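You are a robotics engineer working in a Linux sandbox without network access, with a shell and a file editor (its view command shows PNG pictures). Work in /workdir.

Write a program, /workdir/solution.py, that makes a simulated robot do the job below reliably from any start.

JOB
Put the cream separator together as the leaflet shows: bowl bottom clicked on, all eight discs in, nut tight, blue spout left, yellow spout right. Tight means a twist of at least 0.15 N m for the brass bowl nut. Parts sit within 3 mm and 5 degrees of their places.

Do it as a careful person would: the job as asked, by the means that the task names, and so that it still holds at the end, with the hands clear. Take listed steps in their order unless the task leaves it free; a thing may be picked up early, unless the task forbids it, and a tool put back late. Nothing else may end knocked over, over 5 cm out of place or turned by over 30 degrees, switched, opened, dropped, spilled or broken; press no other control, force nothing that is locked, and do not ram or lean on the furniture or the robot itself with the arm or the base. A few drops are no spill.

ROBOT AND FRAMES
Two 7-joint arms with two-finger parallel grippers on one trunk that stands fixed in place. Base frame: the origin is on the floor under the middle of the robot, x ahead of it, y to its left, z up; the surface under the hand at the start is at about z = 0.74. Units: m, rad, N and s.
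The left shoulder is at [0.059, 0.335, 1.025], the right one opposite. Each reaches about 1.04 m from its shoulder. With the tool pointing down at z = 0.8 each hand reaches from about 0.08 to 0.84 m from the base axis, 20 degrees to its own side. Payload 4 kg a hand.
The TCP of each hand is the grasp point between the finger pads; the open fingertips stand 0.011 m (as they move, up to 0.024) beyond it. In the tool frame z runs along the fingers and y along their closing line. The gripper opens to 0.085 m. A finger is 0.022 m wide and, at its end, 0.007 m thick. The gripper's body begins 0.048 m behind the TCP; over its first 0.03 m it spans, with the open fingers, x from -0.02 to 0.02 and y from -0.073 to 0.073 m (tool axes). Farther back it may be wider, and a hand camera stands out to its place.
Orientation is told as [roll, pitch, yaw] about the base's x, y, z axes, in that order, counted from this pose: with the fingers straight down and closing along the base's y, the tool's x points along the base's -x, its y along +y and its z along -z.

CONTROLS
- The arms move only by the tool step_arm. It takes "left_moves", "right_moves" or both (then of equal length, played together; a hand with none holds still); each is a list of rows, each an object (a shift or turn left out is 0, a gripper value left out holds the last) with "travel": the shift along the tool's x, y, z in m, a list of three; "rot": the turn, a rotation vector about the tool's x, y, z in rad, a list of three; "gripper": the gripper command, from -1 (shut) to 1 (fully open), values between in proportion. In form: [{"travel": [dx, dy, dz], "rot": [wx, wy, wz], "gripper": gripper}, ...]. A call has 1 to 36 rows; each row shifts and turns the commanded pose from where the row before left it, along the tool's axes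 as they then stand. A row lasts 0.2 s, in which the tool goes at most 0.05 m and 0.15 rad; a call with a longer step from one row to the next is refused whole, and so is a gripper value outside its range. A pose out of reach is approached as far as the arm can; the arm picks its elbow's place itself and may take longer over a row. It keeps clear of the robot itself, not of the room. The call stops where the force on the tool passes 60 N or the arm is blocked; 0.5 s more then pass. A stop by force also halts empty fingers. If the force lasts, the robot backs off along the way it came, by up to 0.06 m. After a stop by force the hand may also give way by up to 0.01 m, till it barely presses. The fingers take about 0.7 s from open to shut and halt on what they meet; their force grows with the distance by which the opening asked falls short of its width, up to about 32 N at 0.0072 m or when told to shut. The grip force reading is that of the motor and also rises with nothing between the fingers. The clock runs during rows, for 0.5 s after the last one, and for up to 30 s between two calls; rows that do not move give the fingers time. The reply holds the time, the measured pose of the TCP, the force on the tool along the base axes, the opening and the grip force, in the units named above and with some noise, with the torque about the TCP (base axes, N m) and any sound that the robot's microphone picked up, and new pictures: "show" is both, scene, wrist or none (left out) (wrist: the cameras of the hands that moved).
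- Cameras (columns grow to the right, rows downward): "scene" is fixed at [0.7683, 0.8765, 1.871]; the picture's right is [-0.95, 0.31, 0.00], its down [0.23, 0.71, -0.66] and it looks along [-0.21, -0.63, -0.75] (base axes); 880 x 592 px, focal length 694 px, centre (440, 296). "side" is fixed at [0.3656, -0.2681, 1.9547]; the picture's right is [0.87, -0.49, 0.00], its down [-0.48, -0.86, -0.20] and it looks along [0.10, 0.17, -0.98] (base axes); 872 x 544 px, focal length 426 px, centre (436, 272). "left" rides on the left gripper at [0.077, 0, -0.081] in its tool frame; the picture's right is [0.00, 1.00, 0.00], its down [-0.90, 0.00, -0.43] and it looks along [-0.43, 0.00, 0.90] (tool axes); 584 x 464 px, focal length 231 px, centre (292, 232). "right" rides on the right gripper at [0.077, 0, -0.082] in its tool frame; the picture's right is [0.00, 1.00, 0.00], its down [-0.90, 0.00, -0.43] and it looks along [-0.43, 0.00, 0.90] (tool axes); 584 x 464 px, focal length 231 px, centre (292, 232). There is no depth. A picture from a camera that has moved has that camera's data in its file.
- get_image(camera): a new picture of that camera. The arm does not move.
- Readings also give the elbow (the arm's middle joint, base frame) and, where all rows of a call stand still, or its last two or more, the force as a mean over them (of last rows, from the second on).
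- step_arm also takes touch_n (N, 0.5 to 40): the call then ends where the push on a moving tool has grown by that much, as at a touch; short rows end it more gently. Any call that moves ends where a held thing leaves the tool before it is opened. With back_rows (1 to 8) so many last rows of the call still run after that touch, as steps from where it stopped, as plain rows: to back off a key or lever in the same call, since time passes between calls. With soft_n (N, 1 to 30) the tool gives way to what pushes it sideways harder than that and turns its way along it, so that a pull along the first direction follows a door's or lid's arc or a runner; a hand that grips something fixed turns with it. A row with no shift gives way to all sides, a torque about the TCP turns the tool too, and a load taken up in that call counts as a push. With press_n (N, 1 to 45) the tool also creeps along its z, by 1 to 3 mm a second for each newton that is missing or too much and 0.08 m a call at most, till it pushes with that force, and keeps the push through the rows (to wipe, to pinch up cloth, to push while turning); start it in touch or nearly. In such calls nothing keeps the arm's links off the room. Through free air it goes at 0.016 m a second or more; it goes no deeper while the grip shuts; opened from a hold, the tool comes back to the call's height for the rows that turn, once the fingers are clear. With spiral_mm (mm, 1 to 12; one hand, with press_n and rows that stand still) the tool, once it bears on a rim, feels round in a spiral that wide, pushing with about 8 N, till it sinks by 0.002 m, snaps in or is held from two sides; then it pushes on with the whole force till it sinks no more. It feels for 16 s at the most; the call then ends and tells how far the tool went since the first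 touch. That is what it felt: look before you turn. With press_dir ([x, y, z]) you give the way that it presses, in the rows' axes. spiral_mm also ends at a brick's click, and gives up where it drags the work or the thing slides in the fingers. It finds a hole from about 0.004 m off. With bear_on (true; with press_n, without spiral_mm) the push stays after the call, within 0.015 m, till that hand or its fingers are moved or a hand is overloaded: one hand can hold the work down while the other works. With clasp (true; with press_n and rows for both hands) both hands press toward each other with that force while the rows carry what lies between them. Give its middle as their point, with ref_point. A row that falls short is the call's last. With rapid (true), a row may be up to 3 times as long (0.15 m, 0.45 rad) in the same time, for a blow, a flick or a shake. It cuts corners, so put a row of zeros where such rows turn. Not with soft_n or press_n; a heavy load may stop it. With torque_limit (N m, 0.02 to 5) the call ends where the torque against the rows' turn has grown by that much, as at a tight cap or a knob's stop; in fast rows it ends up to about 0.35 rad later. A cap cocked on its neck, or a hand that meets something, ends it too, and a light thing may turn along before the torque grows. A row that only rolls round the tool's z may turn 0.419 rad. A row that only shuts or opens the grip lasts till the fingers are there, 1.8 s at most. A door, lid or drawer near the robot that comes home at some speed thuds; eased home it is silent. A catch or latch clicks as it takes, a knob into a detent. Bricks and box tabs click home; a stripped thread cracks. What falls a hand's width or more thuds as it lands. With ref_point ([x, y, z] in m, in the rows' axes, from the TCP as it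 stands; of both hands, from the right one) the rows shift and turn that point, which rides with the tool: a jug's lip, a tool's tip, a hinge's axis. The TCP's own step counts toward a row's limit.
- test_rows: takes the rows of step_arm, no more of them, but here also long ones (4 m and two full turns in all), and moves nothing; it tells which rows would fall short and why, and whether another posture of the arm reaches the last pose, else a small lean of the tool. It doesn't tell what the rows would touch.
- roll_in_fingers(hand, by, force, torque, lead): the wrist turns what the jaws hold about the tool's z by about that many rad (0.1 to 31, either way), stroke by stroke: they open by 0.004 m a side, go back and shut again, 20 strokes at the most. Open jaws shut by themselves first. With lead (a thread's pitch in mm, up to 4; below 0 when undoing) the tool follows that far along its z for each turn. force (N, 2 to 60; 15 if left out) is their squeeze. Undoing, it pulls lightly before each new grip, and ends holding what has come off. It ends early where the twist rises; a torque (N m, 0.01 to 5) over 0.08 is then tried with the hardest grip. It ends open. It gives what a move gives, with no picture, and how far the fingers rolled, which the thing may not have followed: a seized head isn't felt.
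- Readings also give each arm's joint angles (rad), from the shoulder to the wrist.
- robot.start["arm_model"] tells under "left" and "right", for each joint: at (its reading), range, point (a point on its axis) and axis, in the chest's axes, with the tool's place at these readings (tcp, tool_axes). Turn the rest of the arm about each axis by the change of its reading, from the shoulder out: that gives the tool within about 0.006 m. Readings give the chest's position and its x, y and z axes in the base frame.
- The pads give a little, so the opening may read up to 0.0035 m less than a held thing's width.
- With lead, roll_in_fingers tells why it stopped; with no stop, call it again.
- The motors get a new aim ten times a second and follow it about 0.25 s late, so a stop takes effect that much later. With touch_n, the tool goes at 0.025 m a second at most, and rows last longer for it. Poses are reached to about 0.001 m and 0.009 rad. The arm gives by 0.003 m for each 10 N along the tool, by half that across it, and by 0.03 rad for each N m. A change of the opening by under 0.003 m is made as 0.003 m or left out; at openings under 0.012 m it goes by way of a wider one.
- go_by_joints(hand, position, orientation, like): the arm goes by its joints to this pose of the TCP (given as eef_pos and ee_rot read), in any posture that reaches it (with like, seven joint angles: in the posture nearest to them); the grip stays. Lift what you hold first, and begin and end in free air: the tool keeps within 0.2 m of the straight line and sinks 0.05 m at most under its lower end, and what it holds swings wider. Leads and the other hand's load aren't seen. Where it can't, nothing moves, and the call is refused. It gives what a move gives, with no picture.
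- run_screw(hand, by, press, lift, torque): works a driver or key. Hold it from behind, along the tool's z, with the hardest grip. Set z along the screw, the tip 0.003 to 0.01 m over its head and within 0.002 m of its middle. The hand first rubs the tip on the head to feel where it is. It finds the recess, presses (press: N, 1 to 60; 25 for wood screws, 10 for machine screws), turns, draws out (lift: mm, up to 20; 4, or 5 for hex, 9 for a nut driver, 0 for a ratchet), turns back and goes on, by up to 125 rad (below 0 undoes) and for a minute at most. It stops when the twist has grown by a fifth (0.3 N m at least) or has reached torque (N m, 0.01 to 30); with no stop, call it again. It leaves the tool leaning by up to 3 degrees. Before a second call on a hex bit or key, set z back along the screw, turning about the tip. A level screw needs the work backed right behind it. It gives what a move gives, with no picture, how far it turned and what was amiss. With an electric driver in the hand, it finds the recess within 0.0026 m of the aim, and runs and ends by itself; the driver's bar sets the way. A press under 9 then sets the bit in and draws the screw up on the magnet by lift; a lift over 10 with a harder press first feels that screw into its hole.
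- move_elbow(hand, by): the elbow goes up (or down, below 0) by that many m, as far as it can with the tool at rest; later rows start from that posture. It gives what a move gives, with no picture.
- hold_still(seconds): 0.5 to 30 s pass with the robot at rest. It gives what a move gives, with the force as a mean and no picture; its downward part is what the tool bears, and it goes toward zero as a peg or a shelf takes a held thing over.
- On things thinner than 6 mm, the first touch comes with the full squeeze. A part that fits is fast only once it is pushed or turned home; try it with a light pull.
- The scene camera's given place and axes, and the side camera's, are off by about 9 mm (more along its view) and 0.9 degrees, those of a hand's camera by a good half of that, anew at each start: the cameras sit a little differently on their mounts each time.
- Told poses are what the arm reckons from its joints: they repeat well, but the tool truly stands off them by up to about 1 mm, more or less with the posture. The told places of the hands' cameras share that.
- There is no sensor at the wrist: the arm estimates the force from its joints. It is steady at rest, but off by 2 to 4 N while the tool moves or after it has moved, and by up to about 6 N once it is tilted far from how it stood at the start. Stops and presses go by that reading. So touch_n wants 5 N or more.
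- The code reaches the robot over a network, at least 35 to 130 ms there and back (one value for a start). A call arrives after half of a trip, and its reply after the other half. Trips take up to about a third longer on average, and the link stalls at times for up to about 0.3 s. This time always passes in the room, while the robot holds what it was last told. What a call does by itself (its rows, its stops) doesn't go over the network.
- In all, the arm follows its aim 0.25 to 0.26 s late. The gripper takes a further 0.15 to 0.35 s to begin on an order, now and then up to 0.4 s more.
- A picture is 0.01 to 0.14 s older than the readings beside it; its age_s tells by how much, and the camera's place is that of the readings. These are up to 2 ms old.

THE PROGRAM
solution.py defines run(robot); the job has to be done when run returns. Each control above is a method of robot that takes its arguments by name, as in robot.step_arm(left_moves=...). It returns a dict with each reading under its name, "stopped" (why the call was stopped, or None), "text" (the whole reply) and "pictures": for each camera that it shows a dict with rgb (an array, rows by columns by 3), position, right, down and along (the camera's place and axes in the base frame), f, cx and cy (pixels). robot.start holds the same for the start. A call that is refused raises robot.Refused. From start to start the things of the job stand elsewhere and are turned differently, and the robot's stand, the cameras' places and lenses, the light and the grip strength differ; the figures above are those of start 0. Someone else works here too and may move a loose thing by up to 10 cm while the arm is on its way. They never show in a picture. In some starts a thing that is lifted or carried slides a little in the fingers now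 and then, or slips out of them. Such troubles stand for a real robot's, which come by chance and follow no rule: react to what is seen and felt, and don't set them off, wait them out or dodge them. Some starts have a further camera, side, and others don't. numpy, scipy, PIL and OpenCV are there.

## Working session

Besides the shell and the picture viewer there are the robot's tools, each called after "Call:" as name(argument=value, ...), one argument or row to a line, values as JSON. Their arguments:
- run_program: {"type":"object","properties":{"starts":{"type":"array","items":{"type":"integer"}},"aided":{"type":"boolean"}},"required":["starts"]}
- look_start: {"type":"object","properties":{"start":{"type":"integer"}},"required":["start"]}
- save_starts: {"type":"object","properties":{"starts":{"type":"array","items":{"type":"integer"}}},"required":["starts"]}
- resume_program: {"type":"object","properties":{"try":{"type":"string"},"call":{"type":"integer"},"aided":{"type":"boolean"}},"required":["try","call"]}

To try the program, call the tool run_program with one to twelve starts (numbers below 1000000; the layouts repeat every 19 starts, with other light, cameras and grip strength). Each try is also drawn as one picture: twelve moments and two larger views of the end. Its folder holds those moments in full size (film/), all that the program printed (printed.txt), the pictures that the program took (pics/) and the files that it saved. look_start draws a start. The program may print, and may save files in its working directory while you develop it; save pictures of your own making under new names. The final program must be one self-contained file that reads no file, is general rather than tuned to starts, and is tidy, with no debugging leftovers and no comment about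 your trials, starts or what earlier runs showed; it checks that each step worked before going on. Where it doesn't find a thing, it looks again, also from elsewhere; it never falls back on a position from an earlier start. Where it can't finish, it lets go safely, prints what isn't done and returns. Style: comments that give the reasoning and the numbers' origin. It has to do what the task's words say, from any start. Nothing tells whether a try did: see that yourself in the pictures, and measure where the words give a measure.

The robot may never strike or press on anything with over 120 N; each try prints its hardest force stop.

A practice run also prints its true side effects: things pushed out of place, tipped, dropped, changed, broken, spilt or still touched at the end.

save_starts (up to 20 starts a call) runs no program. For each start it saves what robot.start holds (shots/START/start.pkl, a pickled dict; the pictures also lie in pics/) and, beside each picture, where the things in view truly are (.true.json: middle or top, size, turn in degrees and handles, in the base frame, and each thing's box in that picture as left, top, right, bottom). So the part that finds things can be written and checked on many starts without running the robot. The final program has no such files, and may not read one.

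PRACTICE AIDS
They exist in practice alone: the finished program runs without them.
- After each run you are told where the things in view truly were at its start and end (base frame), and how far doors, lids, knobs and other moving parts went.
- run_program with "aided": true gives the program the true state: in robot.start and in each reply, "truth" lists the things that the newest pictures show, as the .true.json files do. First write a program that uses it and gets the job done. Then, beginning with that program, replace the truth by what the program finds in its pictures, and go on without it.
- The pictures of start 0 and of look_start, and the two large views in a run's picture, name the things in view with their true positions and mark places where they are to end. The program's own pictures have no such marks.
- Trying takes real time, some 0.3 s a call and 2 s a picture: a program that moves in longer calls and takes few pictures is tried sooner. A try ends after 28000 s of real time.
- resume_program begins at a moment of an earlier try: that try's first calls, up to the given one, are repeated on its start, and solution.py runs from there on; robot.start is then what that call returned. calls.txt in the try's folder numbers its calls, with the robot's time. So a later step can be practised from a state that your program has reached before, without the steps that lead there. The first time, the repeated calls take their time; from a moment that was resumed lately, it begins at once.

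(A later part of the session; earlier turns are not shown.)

```bash
cd /workdir; ls -la . src dev; wc -l src/*
```

```text
.:
total 124
drwxr-xr-x  8 agent agent  4096 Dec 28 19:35 .
drwxr-xr-x 22 root  root   4096 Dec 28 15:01 ..
drwxr-xr-x  2 agent agent  4096 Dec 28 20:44 dev
drwxr-xr-x  2 agent agent  4096 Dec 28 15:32 pics
drwxr-xr-x 63 agent agent  4096 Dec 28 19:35 runs
drwxr-xr-x 21 agent agent  4096 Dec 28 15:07 shots
-rw-r--r--  1 agent agent 89170 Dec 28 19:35 solution.py
drwxr-xr-x  2 agent agent  4096 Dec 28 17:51 src
drwxr-xr-x  3 agent agent  4096 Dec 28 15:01 start0

dev:
total 264
drwxr-xr-x 2 agent agent  4096 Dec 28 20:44 .
drwxr-xr-x 8 agent agent  4096 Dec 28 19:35 ..
-rw-r--r-- 1 agent agent  2296 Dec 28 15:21 acc.py
-rwxr-xr-x 1 agent agent   385 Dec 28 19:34 an.sh
-rw-r--r-- 1 agent agent   982 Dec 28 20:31 bh.py
-rwxr-xr-x 1 agent agent   208 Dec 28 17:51 build.sh
-rw-r--r-- 1 agent agent  2975 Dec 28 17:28 cal25.pkl
-rw-r--r-- 1 agent agent   551 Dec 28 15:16 cal6.pkl
-rw-r--r-- 1 agent agent   615 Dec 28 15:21 cal6b.pkl
-rw-r--r-- 1 agent agent   531 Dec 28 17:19 col.py
-rw-r--r-- 1 agent agent  1204 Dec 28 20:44 dry.py
-rw-r--r-- 1 agent agent   180 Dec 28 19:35 ed.py
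-rw-r--r-- 1 agent agent   415 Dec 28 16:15 exp.py
-rw-r--r-- 1 agent agent  1976 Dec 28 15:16 geo.py
-rw-r--r-- 1 agent agent  2693 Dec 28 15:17 lib0.py
-rw-r--r-- 1 agent agent  6660 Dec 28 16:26 lib1.py
-rw-r--r-- 1 agent agent   932 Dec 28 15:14 mont.py
-rw-r--r-- 1 agent agent  1122 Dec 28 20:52 pl.py
-rw-r--r-- 1 agent agent   162 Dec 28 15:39 pp.sh
-rw-r--r-- 1 agent agent  2070 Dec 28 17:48 pt.py
-rw-r--r-- 1 agent agent  2180 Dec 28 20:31 rims.py
-rw-r--r-- 1 agent agent  1293 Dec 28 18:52 rs.py
-rw-r--r-- 1 agent agent  2421 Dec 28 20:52 rv.py
-rw-r--r-- 1 agent agent 70738 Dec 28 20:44 scenes.pkl
-rw-r--r-- 1 agent agent  1034 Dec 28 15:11 t1.py
-rw-r--r-- 1 agent agent   981 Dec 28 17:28 t10.py
-rw-r--r-- 1 agent agent  1556 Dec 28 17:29 t11.py
-rw-r--r-- 1 agent agent  1398 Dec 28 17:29 t12.py
-rw-r--r-- 1 agent agent   201 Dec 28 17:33 t13.py
-rw-r--r-- 1 agent agent   886 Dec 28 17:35 t14.py
-rw-r--r-- 1 agent agent   732 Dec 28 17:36 t15.py
-rw-r--r-- 1 agent agent  1291 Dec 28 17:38 t16.py
-rw-r--r-- 1 agent agent   532 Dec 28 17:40 t17.py
-rw-r--r-- 1 agent agent   859 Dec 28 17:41 t18.py
-rw-r--r-- 1 agent agent   393 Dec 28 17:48 t19.py
-rw-r--r-- 1 agent agent   894 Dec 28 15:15 t2.py
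-rw-r--r-- 1 agent agent  1926 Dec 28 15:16 t3.py
-rw-r--r-- 1 agent agent  2038 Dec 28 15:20 t4.py
-rw-r--r-- 1 agent agent  1935 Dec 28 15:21 t5.py
-rw-r--r-- 1 agent agent  1734 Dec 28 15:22 t6.py
-rw-r--r-- 1 agent agent   869 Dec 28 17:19 t7.py
-rw-r--r-- 1 agent agent  1141 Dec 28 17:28 t8.py
-rw-r--r-- 1 agent agent  2354 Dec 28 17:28 t9.py
-rw-r--r-- 1 agent agent  2405 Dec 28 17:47 vt.py
-rw-r--r-- 1 agent agent  5734 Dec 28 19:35 wrap.py
-rw-r--r-- 1 agent agent  1696 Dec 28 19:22 x_disc.py
-rw-r--r-- 1 agent agent   135 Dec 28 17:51 x_short.py

src:
total 104
drwxr-xr-x 2 agent agent  4096 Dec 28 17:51 .
drwxr-xr-x 8 agent agent  4096 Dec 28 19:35 ..
-rw-r--r-- 1 agent agent  3335 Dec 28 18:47 1_geometry.py
-rw-r--r-- 1 agent agent 12112 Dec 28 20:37 2_shapes.py
-rw-r--r-- 1 agent agent 11807 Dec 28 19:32 3_vision.py
-rw-r--r-- 1 agent agent  9459 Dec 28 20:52 4_search.py
-rw-r--r-- 1 agent agent 10200 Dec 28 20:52 5_arms.py
-rw-r--r-- 1 agent agent 15333 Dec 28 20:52 6_plans.py
-rw-r--r-- 1 agent agent 26725 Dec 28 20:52 7_job.py
  119 src/1_geometry.py
  250 src/2_shapes.py
  210 src/3_vision.py
  180 src/4_search.py
  210 src/5_arms.py
  305 src/6_plans.py
  524 src/7_job.py
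 1798 total
```

```bash
cd /workdir; cat src/1_*.py src/2_*.py
```

```text
"""Put the cream separator together in the order of its leaflet.

The hand cameras find each part by laying the outlines of its measured shape over the pictures.
A small planner picks the hand and the grip, by way of a stop on the table where no one grip
serves both ends. Every part is looked at before it is gripped, in the fingers, and in its seat.

Lengths are in m unless a table says mm. A pose is a 4 x 4 matrix; a part's frame has its origin
in the middle of its foot and z along its axis.
"""
from dataclasses import dataclass, replace
from functools import cached_property, lru_cache
from itertools import islice, product

import cv2
import numpy as np
from scipy.ndimage import maximum_filter
from scipy.spatial.transform import Rotation

TABLE = 0.74  # height of the table's top, from the job's description
MM = 0.001
DEG = np.pi / 180
UP = np.array([0.0, 0.0, 1.0])


class Trouble(Exception):
    """A step did not go as expected; the text says what was seen or felt."""


# ---------------------------------------------------------------------------------------------
# Poses
# ---------------------------------------------------------------------------------------------

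def norm(v):
    return np.linalg.norm(v, axis=-1)


def unit(v):
    return v / np.maximum(norm(v)[..., None], 1e-12)


def wrap(angle):
    return (angle + np.pi) % (2 * np.pi) - np.pi


def frame(axes=np.eye(3), origin=(0, 0, 0)):
    pose = np.zeros(np.broadcast_shapes(np.shape(axes)[:-2], np.shape(origin)[:-1]) + (4, 4))
    pose[..., :3, :3], pose[..., :3, 3], pose[..., 3, 3] = axes, origin, 1
    return pose


def shift(x=0.0, y=0.0, z=0.0):
    return frame(origin=np.stack(np.broadcast_arrays(x, y, z), -1))


def turn(rotation_vector):
    shape = np.shape(rotation_vector)[:-1]
    axes = Rotation.from_rotvec(np.reshape(rotation_vector, (-1, 3))).as_matrix()
    return frame(axes.reshape(shape + (3, 3)))


def spin(angle):
    return turn(np.multiply.outer(angle, UP))


def pitch(angle):
    return turn(np.multiply.outer(angle, [0.0, 1.0, 0.0]))


def inverse(pose):
    return np.linalg.inv(pose)


def place(pose):
    return pose[..., :3, 3]


def axis(pose):
    return pose[..., :3, 2]


def moved(pose, points):
    """The points (n by 3) of a frame as seen from outside it, for one pose or an array of them."""
    return points @ np.swapaxes(pose[..., :3, :3], -1, -2) + pose[..., None, :3, 3]


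def rotation_vector(pose):
    return Rotation.from_matrix(pose[:3, :3]).as_rotvec()


def swing(a, b):
    """The rotation vector of the shortest turn from direction a to direction b."""
    normal = np.cross(a, b)
    return unit(normal) * np.arctan2(norm(normal), a @ b)


def tilt(pose):
    return np.arccos(np.clip(pose[..., 2, 2], -1, 1))


def heading(pose):
    return np.arctan2(pose[1, 0], pose[0, 0])


def motion(step):
    """The pose for a shift (three numbers) and a rotation vector (three more)."""
    return frame(origin=step[..., :3]) @ turn(step[..., 3:])


def lattice(*ranges):
    """All combinations of the values, one to a row."""
    return np.stack(np.meshgrid(*ranges, indexing="ij"), -1).reshape(-1, len(ranges))


def spread(reach, step):
    """Values a step apart from -reach to reach, 0 among them."""
    count = int(round(reach / step))
    return np.arange(-count, count + 1) * step


# ---------------------------------------------------------------------------------------------
# Shapes
# ---------------------------------------------------------------------------------------------

class Turned:
    """A solid of revolution, given by the corners (radius, height; mm) of its section."""

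    CELL, BORDER = 0.5 * MM, 80 * MM  # of the table of distances

    def __init__(self, corners, pose=np.eye(4)):
        self.pose = pose
        self.corners = np.array(corners) * MM
        self.sides = np.roll(self.corners, -1, 0) - self.corners
        bends = (unit(self.sides) * unit(np.roll(self.sides, 1, 0))).sum(1)
        self.rims = self.corners[(self.corners[:, 0] > 0) & (bends < np.cos(25 * DEG))]
        size = np.round((self.corners.max(0) + [self.BORDER, 2 * self.BORDER]) / self.CELL).astype(int)
        outside = np.ones(size[::-1], np.uint8)
        outline = np.round((self.corners + [0, self.BORDER]) / self.CELL).astype(np.int32)
        cv2.fillPoly(outside, [outline], 0)
        self.distances = cv2.distanceTransform(outside, cv2.DIST_L2, 5) * self.CELL

    def distance(self, points):
        """How far the points are from the solid: 0 inside, and counted only up to BORDER."""
        rows = (points[..., 2] + self.BORDER) / self.CELL + 0.5
        columns = np.hypot(points[..., 0], points[..., 1]) / self.CELL + 0.5
        return self.distances[np.clip(rows, 0, self.distances.shape[0] - 1).astype(int),
                              np.clip(columns, 0, self.distances.shape[1] - 1).astype(int)]

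    def skin(self, gap):
        """Points all over the surface, about a gap apart."""
        rings = [self.ring(*(corner + share * side), gap)[0]
                 for corner, side in zip(self.corners, self.sides) if corner[0] or side[0]
                 for share in np.arange(0, 1, 1 / np.ceil(norm(side) / gap))]
        return np.concatenate(rings)

    @staticmethod
    def ring(radius, height, gap):
        angles = np.linspace(0, 2 * np.pi, int(2 * np.pi * radius / gap) + 3, endpoint=False)
        cos, sin, zero = np.cos(angles), np.sin(angles), np.zeros_like(angles)
        return np.c_[radius * cos, radius * sin, zero + height], np.c_[-sin, cos, zero]

    def lines(self, eye, gap):
        """Points and directions of the lines that an eye may see: the rims and the outlines."""
        found = [self.ring(radius, height, gap) for radius, height in self.rims]
        for (radius, height), (dr, dz) in zip(self.corners, self.sides):
            if abs(dz) < 4 * MM or not (radius or dr):
                continue
            # The outline of a cone runs where its normal is square to the line of sight.
            cosine = (radius + dr / dz * (eye[2] - height)) / max(np.hypot(*eye[:2]), 1e-6)
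            if abs(cosine) >= 1:
                continue
            count = int(np.hypot(dr, dz) / gap) + 1
            shares = (np.arange(count)[:, None] + 0.5) / count
            for angle in np.arctan2(eye[1], eye[0]) + np.arccos(cosine) * np.array([-1, 1]):
                outward = np.array([np.cos(angle), np.sin(angle), 0])
                along = dr * outward + dz * UP
                found.append((radius * outward + height * UP + shares * along,
                              np.tile(unit(along), (count, 1))))
        return [np.concatenate(each) for each in zip(*found)]

    def hides(self, points, eye):
        """Whether the solid lies between each point and the eye: a ray cuts each cone twice."""
        rays = unit(eye - points)
        (r0, z0), (dr, dz) = self.corners.T, self.sides.T
        start, ray = points[:, None], rays[:, None]
        offset, slope = dz * r0 + dr * (start[..., 2] - z0), dr * ray[..., 2]
        a = dz ** 2 * (ray[..., :2] ** 2).sum(-1) - slope ** 2
        b = dz ** 2 * (ray[..., :2] * start[..., :2]).sum(-1) - slope * offset
        c = dz ** 2 * (start[..., :2] ** 2).sum(-1) - offset ** 2
        root = np.sqrt(np.maximum(b * b - a * c, 0))
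        hidden = np.zeros(len(points), bool)
        for far in (-b + root, -b - root):
            far = far / np.where(a == 0, 1e-30, a)
            cut = start + far[..., None] * ray
            r, z = np.hypot(cut[..., 0], cut[..., 1]) - r0, cut[..., 2] - z0
            share = (r * dr + z * dz) / (dr ** 2 + dz ** 2)
            on_side = (abs(share - 0.5) < 0.5) & (np.hypot(r - share * dr, z - share * dz) < 1e-5)
            hidden |= (on_side & (far > 0.3 * MM) & (far < norm(eye - points)[:, None])).any(1)
        return hidden


class Block:
    """A box of a size (mm) round the origin of its pose."""

    def __init__(self, size, pose):
        self.pose = pose
        self.half = np.array(size) * MM / 2

    def distance(self, points):
        return norm(np.maximum(abs(points) - self.half, 0))

    def skin(self, gap):
        shares = lattice(*[np.linspace(-1, 1, int(2 * half / gap) + 2) for half in self.half])
        return shares[abs(shares).max(1) == 1] * self.half

    def lines(self, eye, gap):
        shares = lattice(*[np.linspace(-1, 1, int(2 * half / gap) + 2) for half in self.half])
        shares = shares[(abs(shares) == 1).sum(1) == 2]
        return shares * self.half, 1.0 * (abs(shares) < 1)

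    def hides(self, points, eye):
        rays = eye - points + 1e-12
        ends = (np.array([-1, 1])[:, None, None] * (self.half - 0.1 * MM) - points) / rays
        return np.maximum(ends.min(0).max(1), 0) < np.minimum(ends.max(0).min(1), 1)


@dataclass(eq=False)
class Kind:
    """A sort of thing on the table."""

    name: str
    paint: str
    solids: list
    count: int = 1
    span: float = 0  # degrees of turn about its own axis that have to be told apart

    def __post_init__(self):
        self.skin = np.concatenate([moved(s.pose, s.skin(7 * MM)) for s in self.solids])
        self.height = self.skin[:, 2].max()
        self.middle = UP * self.height / 2
        self.bound = norm(self.skin - self.middle).max()

    def rests(self):
        """The poses in which it may lie over the table's origin: upright, then on the long sides
        of its section's hull."""
        poses = [shift(z=TABLE)]
        if isinstance(self.solids[-1], Turned):
            half = self.solids[-1].corners
            hull = cv2.convexHull(np.vstack([half, half * [-1, 1]]).astype(np.float32))[:, 0]
            for corner, side in zip(hull, np.roll(hull, -1, 0) - hull):
                angle = np.arctan2(side[1], side[0]) % (2 * np.pi)
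                pose = pitch(angle) @ shift(-corner[0], 0, -corner[1])
                if 0 < angle < 181 * DEG and norm(side) > 0.5 * self.bound \
                        and moved(pose, self.skin)[:, 2].min() > -MM:
                    poses.append(shift(z=TABLE) @ pose)
        return [shift(*-moved(pose, self.middle[None])[0, :2]) @ pose for pose in poses]


def pipe(start, end):
    """The pipe of a spout, between two points (radius, height; mm) on the part's x side."""
    run = np.subtract(end, start)
    pose = shift(start[0] * MM, 0, start[1] * MM) @ pitch(np.arctan2(*run))
    return Turned([(0, 0), (8.3, 0), (8.3, norm(run)), (0, norm(run))], pose)


# The sections were measured in close pictures of the parts, to about half a millimetre.
BASE = Kind("base", "green", [Turned([
    (0, 0), (70, 0), (70, 7), (62, 7), (58, 56), (54, 60), (45, 60), (45, 63), (43, 66.5), (4, 66.5),
    (4, 96), (0, 96)])])
BOTTOM = Kind("bowl bottom", "steel", [Turned([
    (4.7, 0), (40, 0), (40, 14), (38, 14), (38, 8), (25, 8), (11.5, 30), (7.8, 30), (7.8, 107),
    (5.5, 110), (4.7, 110)])])
RING = Kind("rubber ring", "red", [Turned([(32, 0), (37, 0), (37, 5), (32, 5)])])
DISC = Kind("disc", "steel", [Turned([
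    (29, 0), (31, 0), (16, 22), (12.8, 22), (12.8, 26), (8.5, 26), (8.5, 21), (15, 21)])], count=8)
TOP_DISC = Kind("top disc", "white", [Turned([
    (29, 0), (31, 0), (16, 22), (13, 22), (13, 36), (8.5, 36), (8.5, 21), (15, 21)])])
HOOD = Kind("hood", "steel", [Turned([
    (35, 0), (37, 0), (37, 50), (17, 79), (17, 88), (8.5, 88), (8.5, 82), (15, 79), (35, 50)])])
NUT = Kind("nut", "yellow", [Turned([(8.5, 0), (14.7, 0), (14.7, 10), (8.5, 10)])])
BLUE = Kind("blue spout", "blue", [pipe((57, 82.5), (111.5, 72)), Turned([
    (46, 0), (49, 0), (49, 68), (58, 68), (58, 92), (55, 92), (55, 71), (30, 71), (30, 89), (27, 89),
    (27, 68), (46, 68)])], span=360)
YELLOW = Kind("yellow spout", "yellow", [pipe((57, 22), (111.5, 12.5)), Turned([
    (52, 0), (54.5, 0), (54.5, 6), (58, 6), (58, 32), (55, 32), (55, 9), (21, 19), (21, 16), (52, 6)])],
    span=360)
CHAMBER = Kind("float chamber", "white", [Turned([
    (52, 0), (54.5, 0), (54.5, 6), (58, 6), (58, 40), (55, 40), (55, 12), (28.5, 12), (28.5, 21.5),
    (26, 21.5), (26, 12), (3.5, 12), (3.5, 6), (52, 6)])])
FLOAT = Kind("float", "red", [Turned([(0, 0), (24.5, 0), (24.5, 10), (7.8, 11), (7.8, 20.5), (0, 20.5)])])
TANK = Kind("tank", "steel", [Turned([
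    (52, 0), (54.5, 0), (54.5, 6), (58, 6), (68, 34), (69.5, 63.5), (71.5, 63.5), (71.5, 65.5),
    (67.5, 65.5), (66.5, 34), (56, 9), (11.5, 9), (11.5, 27), (6.5, 27), (6.5, 9), (0, 9), (0, 6),
    (52, 6)])])
PLUG = Kind("plug", "black", [Turned([
    (0, 0), (4.5, 0), (5.8, 2), (5.8, 61.5), (10.8, 61.5), (10.8, 79.5), (0, 79.5)])])
STAND = Kind("wooden stand", "wood", [Block((57, 57, 26), shift(z=13 * MM))], span=90)
REST = Kind("wooden rest", "wood", [Block((8, 60, 10), shift(x * MM, 0, 5 * MM)) for x in (-25, 25)]
            + [Block((42, 8, 4), shift(z=2 * MM))], span=180)
LEAFLET = Kind("leaflet", "white", [Block((297, 420, 2), pitch(-58 * DEG) @ shift(148.5 * MM))],
               span=60)  # it faces the reader


@dataclass(eq=False)
class Thing:
    """One thing, and where it is believed to be."""

    kind: Kind
    pose: np.ndarray
    fitted: bool = False  # whether it sits in its place on the separator
    propped: bool = False  # whether it leans on something rather than rests on the table

    @property
    def lies(self):
        return 20 * DEG < tilt(self.pose) < 160 * DEG

    @property
    def aimed(self):
        """Whether a turn about the vertical changes how it looks."""
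        return self.kind.span > 0 or self.lies

    @property
    def middle(self):
        return moved(self.pose, self.kind.middle[None])[0]

    @property
    def skin(self):
        return moved(self.pose, self.kind.skin)

    def footprint(self):
        return cv2.convexHull(self.skin[:, :2].astype(np.float32))

    def overlaps(self, other):
        """Whether the two claim the same spot of the table. Things may lie on the wooden ones."""
        if (self.kind.paint == "wood") != (other.kind.paint == "wood"):
            return False
        if norm(self.middle - other.middle) > self.kind.bound + other.kind.bound:
            return False
        prints = [thing.footprint() / MM for thing in (self, other)]
        return cv2.intersectConvexConvex(*prints)[0] > 0.35 * min(map(cv2.contourArea, prints))

    def solids(self):
        return [(solid, self.pose @ solid.pose) for solid in self.kind.solids]

    def distance(self, points):
        return np.min([solid.distance(moved(inverse(pose), points))
                       for solid, pose in self.solids()], 0)

    def hides(self, points, eye):
        hidden = np.zeros(len(points), bool)
        rays = unit(eye - points)
        near = norm(np.cross(self.middle - points, rays)) < self.kind.bound
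        for solid, pose in self.solids() if near.any() else ():
            local = moved(inverse(pose), np.vstack([points[near], eye]))
            hidden[near] |= solid.hides(local[:-1], local[-1])
        return hidden

    def lines(self, eye, gap):
        """Points and directions along the thing's edges and outlines, hidden ones among them."""
        found = []
        for solid, pose in self.solids():
            points, directions = solid.lines(moved(inverse(pose), eye[None])[0], gap)
            found.append((moved(pose, points), directions @ pose[:3, :3].T))
        return [np.concatenate(each) for each in zip(*found)]


def without(things, thing):
    return [other for other in things if other is not thing]
```

```bash
cd /workdir; cat src/3_*.py src/4_*.py
```

```text
# ---------------------------------------------------------------------------------------------
# Seeing
# ---------------------------------------------------------------------------------------------

FEW = 20  # points added to each count, which discounts the fit of what is barely in view


def finger_reach(opening):
    """How far the fingertips stand beyond the TCP. They swing on links 57 mm long."""
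    return (24.3 - 57.15) * MM + np.sqrt((57.15 * MM) ** 2 - (opening / 2 - 5 * MM) ** 2)


def finger_pieces(opening):
    """The convex pieces of the gripper: half their width along x, and their section in y and z."""
    gap, tip = opening / 2 / MM, finger_reach(opening) / MM
    pad = [(gap, tip), (gap + 7, tip), (gap + 13, tip - 38), (gap, tip - 38)]
    heel = [(gap + 2, tip - 38), (gap + 14, tip - 36), (gap + 31, tip - 47), (gap + 29, tip - 56),
            (gap + 2, tip - 48)]
    inner_link = [(gap + 2, tip - 43), (gap + 12, tip - 39), (20, -72), (7, -72)]
    outer_link = [(gap + 32, tip - 48), (gap + 20, tip - 48), (30, -72), (gap / 2 + 50, -72)]
    palm = [(0, -60), (25, -60), (38, -72), (0, -72)]
    return [(half * MM, np.array(section) * [side * MM, MM]) for side in (-1, 1) for half, section
            in ((11, pad), (14, heel), (20, inner_link), (14, outer_link), (27, palm))]


def ramp(value, none, full):
    return np.clip((value - none) / (full - none), 0, 1)


def paints(red, blue, light):
    """How well colours fit each paint, from 0 to 1.

    The arguments are the logarithms of red to green, blue to green and brightness, less the same
    of the brown table top; that takes out the camera's cast and the light. The ramps lie between
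    the ranges that were measured on the things and on the top.
    """
    grey = ramp(blue - red, 0.1, 0.22) * ramp(red, -0.45, -0.3)
    return {"table": ramp(np.hypot(red, blue), 0.12, 0.07) * ramp(abs(light), 0.9, 0.6),
            "steel": grey * ramp(light, -1.1, -0.7),
            "white": grey * ramp(light, 0.1, 0.55),
            "red": ramp(red, 0.12, 0.3) * ramp(blue, -0.5, -0.3),
            "blue": ramp(blue, 0.3, 0.45) * ramp(red, -0.25, -0.4),
            "yellow": ramp(blue, -0.1, -0.25) * ramp(red, 0.25, 0.12),
            "green": ramp(red, -0.3, -0.5) * ramp(blue, 0.3, 0.15),
            "wood": ramp(light, 0.3, 0.55) * ramp(blue, 0.12, 0.04) * ramp(red, 0.15, 0.05),
            "black": grey * ramp(light, -0.2, -0.55)}


class View:
    """A picture of a hand's camera, made ready for finding things."""

    def __init__(self, picture, hand):
        axes = np.c_[picture["right"], picture["down"], picture["along"]]
        self.told = frame(Rotation.from_matrix(axes).as_matrix(), picture["position"])
        if hand.camera is None:
            hand.camera = inverse(hand.measured) @ self.told
        self.hand, self.tool, self.opening = hand, self.told @ inverse(hand.camera), hand.opening
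        self.focal = picture["f"]
        self.centre = np.array([picture["cx"], picture["cy"]]) - 0.5  # counted in pixels' middles
        self.size = np.array(picture["rgb"].shape[1::-1])

        self.image = cv2.GaussianBlur(picture["rgb"].astype(np.float32), (0, 0), 0.7)
        slopes = [cv2.Sobel(self.image, cv2.CV_32F, *way, scale=1 / 8) for way in ((1, 0), (0, 1))]
        gradient = slopes[0] + 1j * slopes[1]
        # The doubled angle of each edge, with a length near 1 where it is distinct.
        self.sharp = ((gradient ** 2).sum(2) / ((abs(gradient) ** 2).sum(2) + 6 ** 2)).astype(np.complex64)
        pair = cv2.GaussianBlur(self.sharp.view(np.float32).reshape(*self.sharp.shape, 2), (0, 0), 2)
        self.soft = pair.view(np.complex64)[..., 0]

        self.mask_fingers()

    @cached_property
    def paints(self):
        """For each paint, how well each pixel fits it."""
        logs = np.log(np.dstack([self.image, self.image.mean(2)]) + 6)
        tones = np.dstack([logs[..., 0] - logs[..., 1], logs[..., 2] - logs[..., 1], logs[..., 3]])
        # In front of the robot, most of what is seen is the table's top.
        pixels, _ = self.project(lattice(np.arange(0.42, 0.75, 0.01), spread(0.5, 0.01), [TABLE]))
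        pixels = pixels[self.read(self.free, pixels)]
        if self.hand.brown is None or len(pixels) > 300:
            self.hand.brown = np.median(self.read(tones, pixels), 0)
        tones -= self.hand.brown
        # Its sheen changes slowly over the picture, so each pixel is set against the top near it.
        top = np.float32(self.free & (abs(tones) < (0.1, 0.1, 0.5)).all(2))[..., None]
        sums = cv2.blur(np.dstack([tones * top, top]), (121, 121))
        tones -= sums[..., :3] / (sums[..., 3:] + 0.03)
        return {name: fit.astype(np.float16) for name, fit in paints(*np.moveaxis(tones, 2, 0)).items()}

    def mask_fingers(self):
        """Mark as free what shows the room rather than the gripper or the picture's border."""
        covered = np.zeros(self.sharp.shape, np.uint8)
        for half, section in finger_pieces(self.opening):
            corners = np.array([(x, y, z) for x in (-half, half) for y, z in section])
            pixels, _ = self.project(moved(self.tool, corners))
            cv2.fillConvexPoly(covered, cv2.convexHull(pixels.round().astype(np.int32)), 1)
        self.free = np.cumsum(cv2.dilate(covered, np.ones((7, 7))), 0) == 0  # the hand rises from below
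        self.free[[0, 1, -2, -1]] = self.free[:, [0, 1, -2, -1]] = False

    @property
    def pose(self):
        return self.told @ self.hand.mount

    @property
    def eye(self):
        return place(self.pose)

    def project(self, points):
        local = (points - self.eye) @ self.pose[:3, :3]
        depth = np.maximum(local[..., 2], 5 * MM)
        return local[..., :2] / depth[..., None] * self.focal + self.centre, depth

    def read(self, image, pixels):
        index = np.clip(pixels + 0.5, 0, self.size - 1).astype(int)
        return image[index[..., 1], index[..., 0]]

    def visible(self, points, directions, things):
        """The points of lines that the things don't hide, and the lines' normals in the picture."""
        keep = self.read(self.free, self.project(points)[0])
        for thing in things:
            keep[keep] = ~thing.hides(points[keep], self.eye)
        points, directions = points[keep], directions[keep]
        along = unit(self.project(points + 0.1 * MM * directions)[0] - self.project(points)[0])
        return points, along[:, ::-1] * [1, -1]

    def lines(self, thing, others=(), gap=4):
        """The thing's visible lines, a point every so many pixels."""
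        gap = gap * norm(thing.middle - self.eye) / self.focal
        return self.visible(*thing.lines(self.eye, gap), [thing, *others])

    def agreement(self, pixels, normals, soft=False):
        """For each point, 1 on a distinct edge that runs its way, -1 across one, 0 on none."""
        doubled = np.conj((normals @ [1, 1j]) ** 2).astype(np.complex64)
        return (self.read(self.soft if soft else self.sharp, pixels) * doubled).real

    def slide(self, points, normals, reach):
        """As edges(), but all points move as one: no line can then be taken for its neighbour."""
        slides = lattice(spread(reach, 1), spread(reach, 1))
        scores = self.agreement(self.project(points)[0] + slides[:, None], normals).sum(1)
        distinct = scores.max() > 0.35 * (len(points) + FEW)
        return normals @ slides[scores.argmax()], np.full(len(points), float(distinct))

    def edges(self, points, normals, reach):
        """How far along each normal (pixels) the nearest distinct edge lies, and its weight."""
        steps = spread(reach + 1, 0.25)
        pixels = (self.project(points)[0][:, None] + steps[:, None] * normals[:, None]).astype(np.float32)
        samples = cv2.remap(self.image, pixels, None, cv2.INTER_CUBIC)
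        slope, steps = norm(samples[:, 4:] - samples[:, :-4]), steps[3:-3]
        before, here, after = slope[:, :-2], slope[:, 1:-1], slope[:, 2:]
        merit = (here >= before) * (here > after) * here / (here + 20) * np.exp(-(steps / reach) ** 2)
        best = np.arange(len(points)), merit.argmax(1)
        bend = np.minimum(before[best] - 2 * here[best] + after[best], -1e-6)
        offset = steps[best[1]] + np.clip(0.125 * (before[best] - after[best]) / bend, -0.25, 0.25)
        return offset, (merit[best] > 0) * here[best] ** 2 / (here[best] ** 2 + 15 ** 2)

    def band(self, points, normals):
        """As edges(), but for the middle of a red band within 9 mm."""
        pixels, depths = self.project(points)
        steps = np.outer(self.focal / depths, spread(9 * MM, 0.25 * MM))
        pixels = pixels[:, None] + steps[..., None] * normals[:, None]
        red = self.read(self.paints["red"], pixels).astype(float)
        whole = self.read(self.free, pixels).all(1) & (red.mean(1) > 0.12)
        return (red * steps).sum(1) / (red.sum(1) + 1e-6), 1.0 * whole

    def misses(self, thing, others, reach):
        """Points on the thing, their normals, how far along these they are seen, and how surely."""
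        if thing.kind is RING:  # its edges lie too close together to be told apart
            points, directions = Turned.ring(*RING.solids[0].corners.mean(0), 2 * MM)
            points, directions = moved(thing.pose, points), directions @ thing.pose[:3, :3].T
            points, normals = self.visible(points, directions, others)
            return points, normals, *self.band(points, normals)
        points, normals = self.lines(thing, others)
        if len(points) < 8:
            return points, normals, np.zeros(len(points)), np.zeros(len(points))
        return points, normals, *(self.slide if reach > 3 else self.edges)(points, normals, reach)


def adjust(things, views, freedom, others=(), reaches=(3, 2, 1.5, 1.5), about=None, hand=None):
    """Move the things till their lines lie on the edges in the views (Gauss-Newton).

    freedom says how far a thing may be off, along and about the x, y and z of the frame "about";
    without one, those of the base, at the thing's middle. reaches tell for each round how many
    pixels away an edge is sought. With a hand, the mount of its camera is found too.
    """
    spreads = np.r_[np.tile(freedom, len(things)), [4 * MM] * 3, [0.6 * DEG] * 3] + 1e-9
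    if hand is None:
        spreads[-6:] = 1e-9
    total = np.zeros(len(spreads))
    pivots = [frame(origin=thing.middle) if about is None else about for thing in things]
    for reach in reaches:
        matrix, vector = np.diag(spreads ** -2), -total / spreads ** 2
        for (number, thing), view in product(enumerate(things), views):
            points, normals, offsets, weights = view.misses(thing, without(others, thing), reach)
            weights = weights / (1 + (offsets / (0.35 * reach)) ** 2)
            pixels, depths = view.project(points)
            axes, pivot = view.pose[:3, :3], pivots[number]
            sway = (normals * (pixels - view.centre)).sum(1)
            slopes = np.c_[normals * view.focal, -sway] / depths[:, None] @ axes.T
            rows = np.c_[slopes @ pivot[:3, :3], np.cross(points - place(pivot), slopes) @ pivot[:3, :3],
                         -slopes @ axes, -np.cross(points - view.eye, slopes) @ axes]
            index = np.r_[6 * number:6 * number + 6, -6:0]
            matrix[np.ix_(index, index)] += rows.T @ (rows * weights[:, None])
            vector[index] += rows.T @ (weights * offsets)
        step = spreads * np.linalg.solve(matrix * np.outer(spreads, spreads), vector * spreads)
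        total += step
        for thing, pivot, own in zip(things, pivots, step.reshape(-1, 6)):
            thing.pose = pivot @ motion(own) @ inverse(pivot) @ thing.pose
        if hand is not None:
            hand.mount = hand.mount @ motion(step[-6:])


# ---------------------------------------------------------------------------------------------
# Finding
# ---------------------------------------------------------------------------------------------

SURE = 0.42  # the least fit of a thing that counts as seen


def fits(thing, views, others, motions=np.eye(4)[None], soft=False):
    """How well the thing fits after each motion: about 0.7 where it is, under 0.4 where it is not."""
    total, count = np.zeros(len(motions)), FEW
    for view in views:
        points, normals = view.lines(thing, others, gap=max(4, thing.kind.bound / (12 * MM)))
        for some in np.array_split(np.arange(len(motions)), 1 + len(motions) // 1000):
            pixels, _ = view.project(moved(motions[some], points))
            total[some] += (view.agreement(pixels, normals, soft) * view.read(view.free, pixels)).sum(1)
        count += len(points)
    return total / count


def match(thing, views, others, motions=np.eye(4)[None], soft=False):
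    """Leave the thing in the motion where it fits best, and tell how well."""
    scores = fits(thing, views, others, motions, soft)
    thing.pose = motions[scores.argmax()] @ thing.pose
    return scores.max()


def refit(thing, views, others, about, ranges, freedom):
    """Find the thing near its believed pose, and tell how well it fits.

    The ranges are shifts along and turns about the x, y and z of the frame "about". The believed
    pose and the best few of those are adjusted; the farther one ends, the better it has to fit.
    """
    motions = about @ motion(lattice(*ranges)) @ inverse(about)
    scores = fits(thing, views, others, motions, soft=True).reshape([len(each) for each in ranges])
    peaks = np.flatnonzero(scores == maximum_filter(scores, 3))
    trials = []
    for start in (np.eye(4), *motions[peaks[np.argsort(-scores.flat[peaks])[:6]]]):
        trial = replace(thing, pose=start @ thing.pose)
        adjust([trial], views, freedom, others, (3 if trials else 5, 3, 2, 1.5, 1.5), about)
        fit = match(trial, views, others)
        doubt = 0.15 * ramp(norm(trial.skin - thing.skin).max(), 1.5 * MM, 7 * MM)
        trials.append((fit - doubt, fit, trial.pose))
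    _, fit, thing.pose = max(trials, key=lambda trial: trial[0])
    return fit


def slides(thing, reach, step):
    """Motions over the table, with turns where they show."""
    x, y, arc = lattice(spread(reach, step), spread(reach, step), spread(reach * thing.aimed, step)).T
    return shift(x, y) @ shift(*thing.middle) @ spin(arc / thing.kind.bound) @ shift(*-thing.middle)


def fit_of(thing, views, others):
    """How well the thing fits where it is. A spout is first turned to where its pipe is seen,
    which is too small a share of the whole to be found with it; without the pipe it doesn't fit."""
    if thing.kind.span < 360:
        return match(thing, views, others)
    kind, trials = replace(thing.kind, solids=thing.kind.solids[:1]), []
    for pose in thing.pose @ spin(spread(30 if thing.fitted else 180, 6) * DEG):
        alone, turns = Thing(kind, pose), pose @ spin(spread(3, 1) * DEG) @ inverse(pose)
        trials.append((match(alone, views, [replace(thing, pose=pose), *others], turns), alone.pose))
    fit, pose = max(trials, key=lambda pair: pair[0])
    if fit < 0.25:
        return fit
    thing.pose = pose
    return match(thing, views, others)


def settle(thing, views, others):
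    """Fit the thing flat on the table, or propped on something where several views show that.
    Tell how well it fits."""
    spin_freedom, others = 5 * DEG * thing.aimed, without(others, thing)
    adjust([thing], views, [3 * MM, 3 * MM, 0, 0, 0, spin_freedom], others)
    if len(views) > 1:
        free = replace(thing, propped=True)
        adjust([free], views, [3 * MM, 3 * MM, 5 * MM, 8 * DEG, 8 * DEG, spin_freedom], others, (3, 3, 2, 1.5))
        better = thing.kind is RING or match(free, views, others) > match(thing, views, others) + 0.03
        if thing.propped or (better and (free.skin - thing.skin)[:, 2].max() > 3.5 * MM):
            thing.pose, thing.propped = free.pose, True
    return fit_of(thing, views, others)


def best_views(thing, views, count=5):
    """The views that show the most of the thing, and the largest."""
    def worth(view):
        pixels, depths = view.project(thing.skin[::5])
        return np.mean(view.read(view.free, pixels)) ** 2 / norm(thing.middle - view.eye)

    return [view for view in sorted(views, key=worth, reverse=True)[:count] if worth(view) > 0]


class Colours:
    """The paints that the views agree on in the space over the table, cell by cell."""

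    CELL = 6 * MM

    def __init__(self, views):
        # The space spans what the arms reach, up to the top of the highest part.
        ranges = [np.arange(*span, self.CELL) for span in ((0, 0.115), (0.1, 1.15), (-0.9, 0.9))]
        cells = lattice(*ranges)[:, [1, 2, 0]] + TABLE * UP
        self.shape = [len(each) for each in ranges]
        self.floor = cells.reshape(*self.shape, 3)[0]
        self.sights, self.weight, self.maps = [], 1e-6, {}
        for view in views:
            pixels, depths = view.project(cells)
            weight = (view.read(view.free, pixels) / norm(cells - view.eye) ** 2).astype(np.float32)
            self.sights.append((view, pixels[weight > 0].astype(np.float32), weight))
            self.weight = self.weight + weight

    def paint(self, name):
        if name not in self.maps:
            total = np.zeros_like(self.weight)
            for view, pixels, weight in self.sights:
                total[weight > 0] += view.read(view.paints[name], pixels) * weight[weight > 0]
            self.maps[name] = (total / self.weight).reshape(self.shape)
        return self.maps[name]

    def table(self):
        """The corners of the table's top: the rectangle round the largest brown patch."""
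        brown = cv2.morphologyEx(np.uint8(self.paint("table")[0] > 0.6), cv2.MORPH_OPEN, np.ones((3, 3)))
        _, labels, sizes, _ = cv2.connectedComponentsWithStats(brown)
        patch = self.floor[labels == 1 + sizes[1:, cv2.CC_STAT_AREA].argmax(), :2]
        return cv2.boxPoints(cv2.minAreaRect(patch.astype(np.float32)))

    def vote(self, kind, pose):
        """For each spot, how much of the kind's paint lies on it there, with bare table round it."""
        paint = self.paint(kind.paint)
        cells = np.round((moved(pose, kind.skin) - TABLE * UP) / self.CELL).astype(int)
        cells = cells[cells[:, 2] < len(paint)]
        size = abs(cells[:, :2]).max() + 4
        covered = np.zeros((2 * size + 1, 2 * size + 1), np.uint8)
        covered[cells[:, 0] + size, cells[:, 1] + size] = 1
        halo = np.float32(cv2.dilate(covered, np.ones((7, 7))) - cv2.dilate(covered, np.ones((3, 3))))
        sample = np.random.default_rng(0).permutation(cells)[:150]
        on = sum(np.roll(paint[max(z, 0)], (-x, -y), (0, 1)) for x, y, z in sample) / len(sample)
        return on * (0.2 + cv2.filter2D(self.paint("table")[0], -1, halo / halo.sum()))

    def guesses(self, kind, rest, table):
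        """The poses on the table that the colours speak for, the likeliest first."""
        span = 360 if Thing(kind, rest).lies else kind.span
        poses = spin(spread(span / 2, 10) * DEG) @ rest
        votes = np.array([self.vote(kind, pose) for pose in poses])
        best = votes.max(0)
        peaks = np.argwhere((best == maximum_filter(best, 7)) & (best > 0.08))
        peaks = sorted(map(tuple, peaks), key=lambda cell: -best[cell])
        return [shift(*self.floor[cell][:2]) @ poses[votes[:, cell[0], cell[1]].argmax()]
                for cell in peaks if inside(table, self.floor[cell]) > -20 * MM]


def inside(outline, point):
    """How far the point lies inside the outline; below 0 outside."""
    return cv2.pointPolygonTest(outline, (float(point[0]), float(point[1])), True)


def find(wanted, views, known, table, fallen=False):
    """Search the views for the wanted kinds beside the known things; strike those found off the list.

    The colours give guesses and the edges judge them. Each round takes the best ones, which
    leaves fewer false guesses for the next. Unless they may have fallen, things are taken to
    stand upright till the last round.
    """
    colours, found = Colours(views) if wanted else None, []
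    for upright, least, tries in ((not fallen, 0.55, 4), (not fallen, 0.5, 8), (False, SURE, 12)):
        scored = []
        for kind in dict.fromkeys(wanted):
            for rest in kind.rests()[:1 if upright else None]:
                guesses = (Thing(kind, pose) for pose in colours.guesses(kind, rest, table))
                guesses = (guess for guess in guesses if not any(map(guess.overlaps, known + found)))
                for guess in islice(guesses, tries + 2 * wanted.count(kind)):
                    seen, step = best_views(guess, views), max(3 * MM, kind.bound / 40)
                    for reach in (5 * step, 3 * step):
                        match(guess, seen[:3], known + found, slides(guess, reach, step), soft=True)
                    scored.append((match(guess, seen, known + found, slides(guess, step, step / 3)), guess))
        for score, guess in sorted(scored, key=lambda pair: -pair[0]):
            if score > least and guess.kind in wanted and not any(map(guess.overlaps, known + found)):
                wanted.remove(guess.kind)
                found.append(guess)
    return found
```

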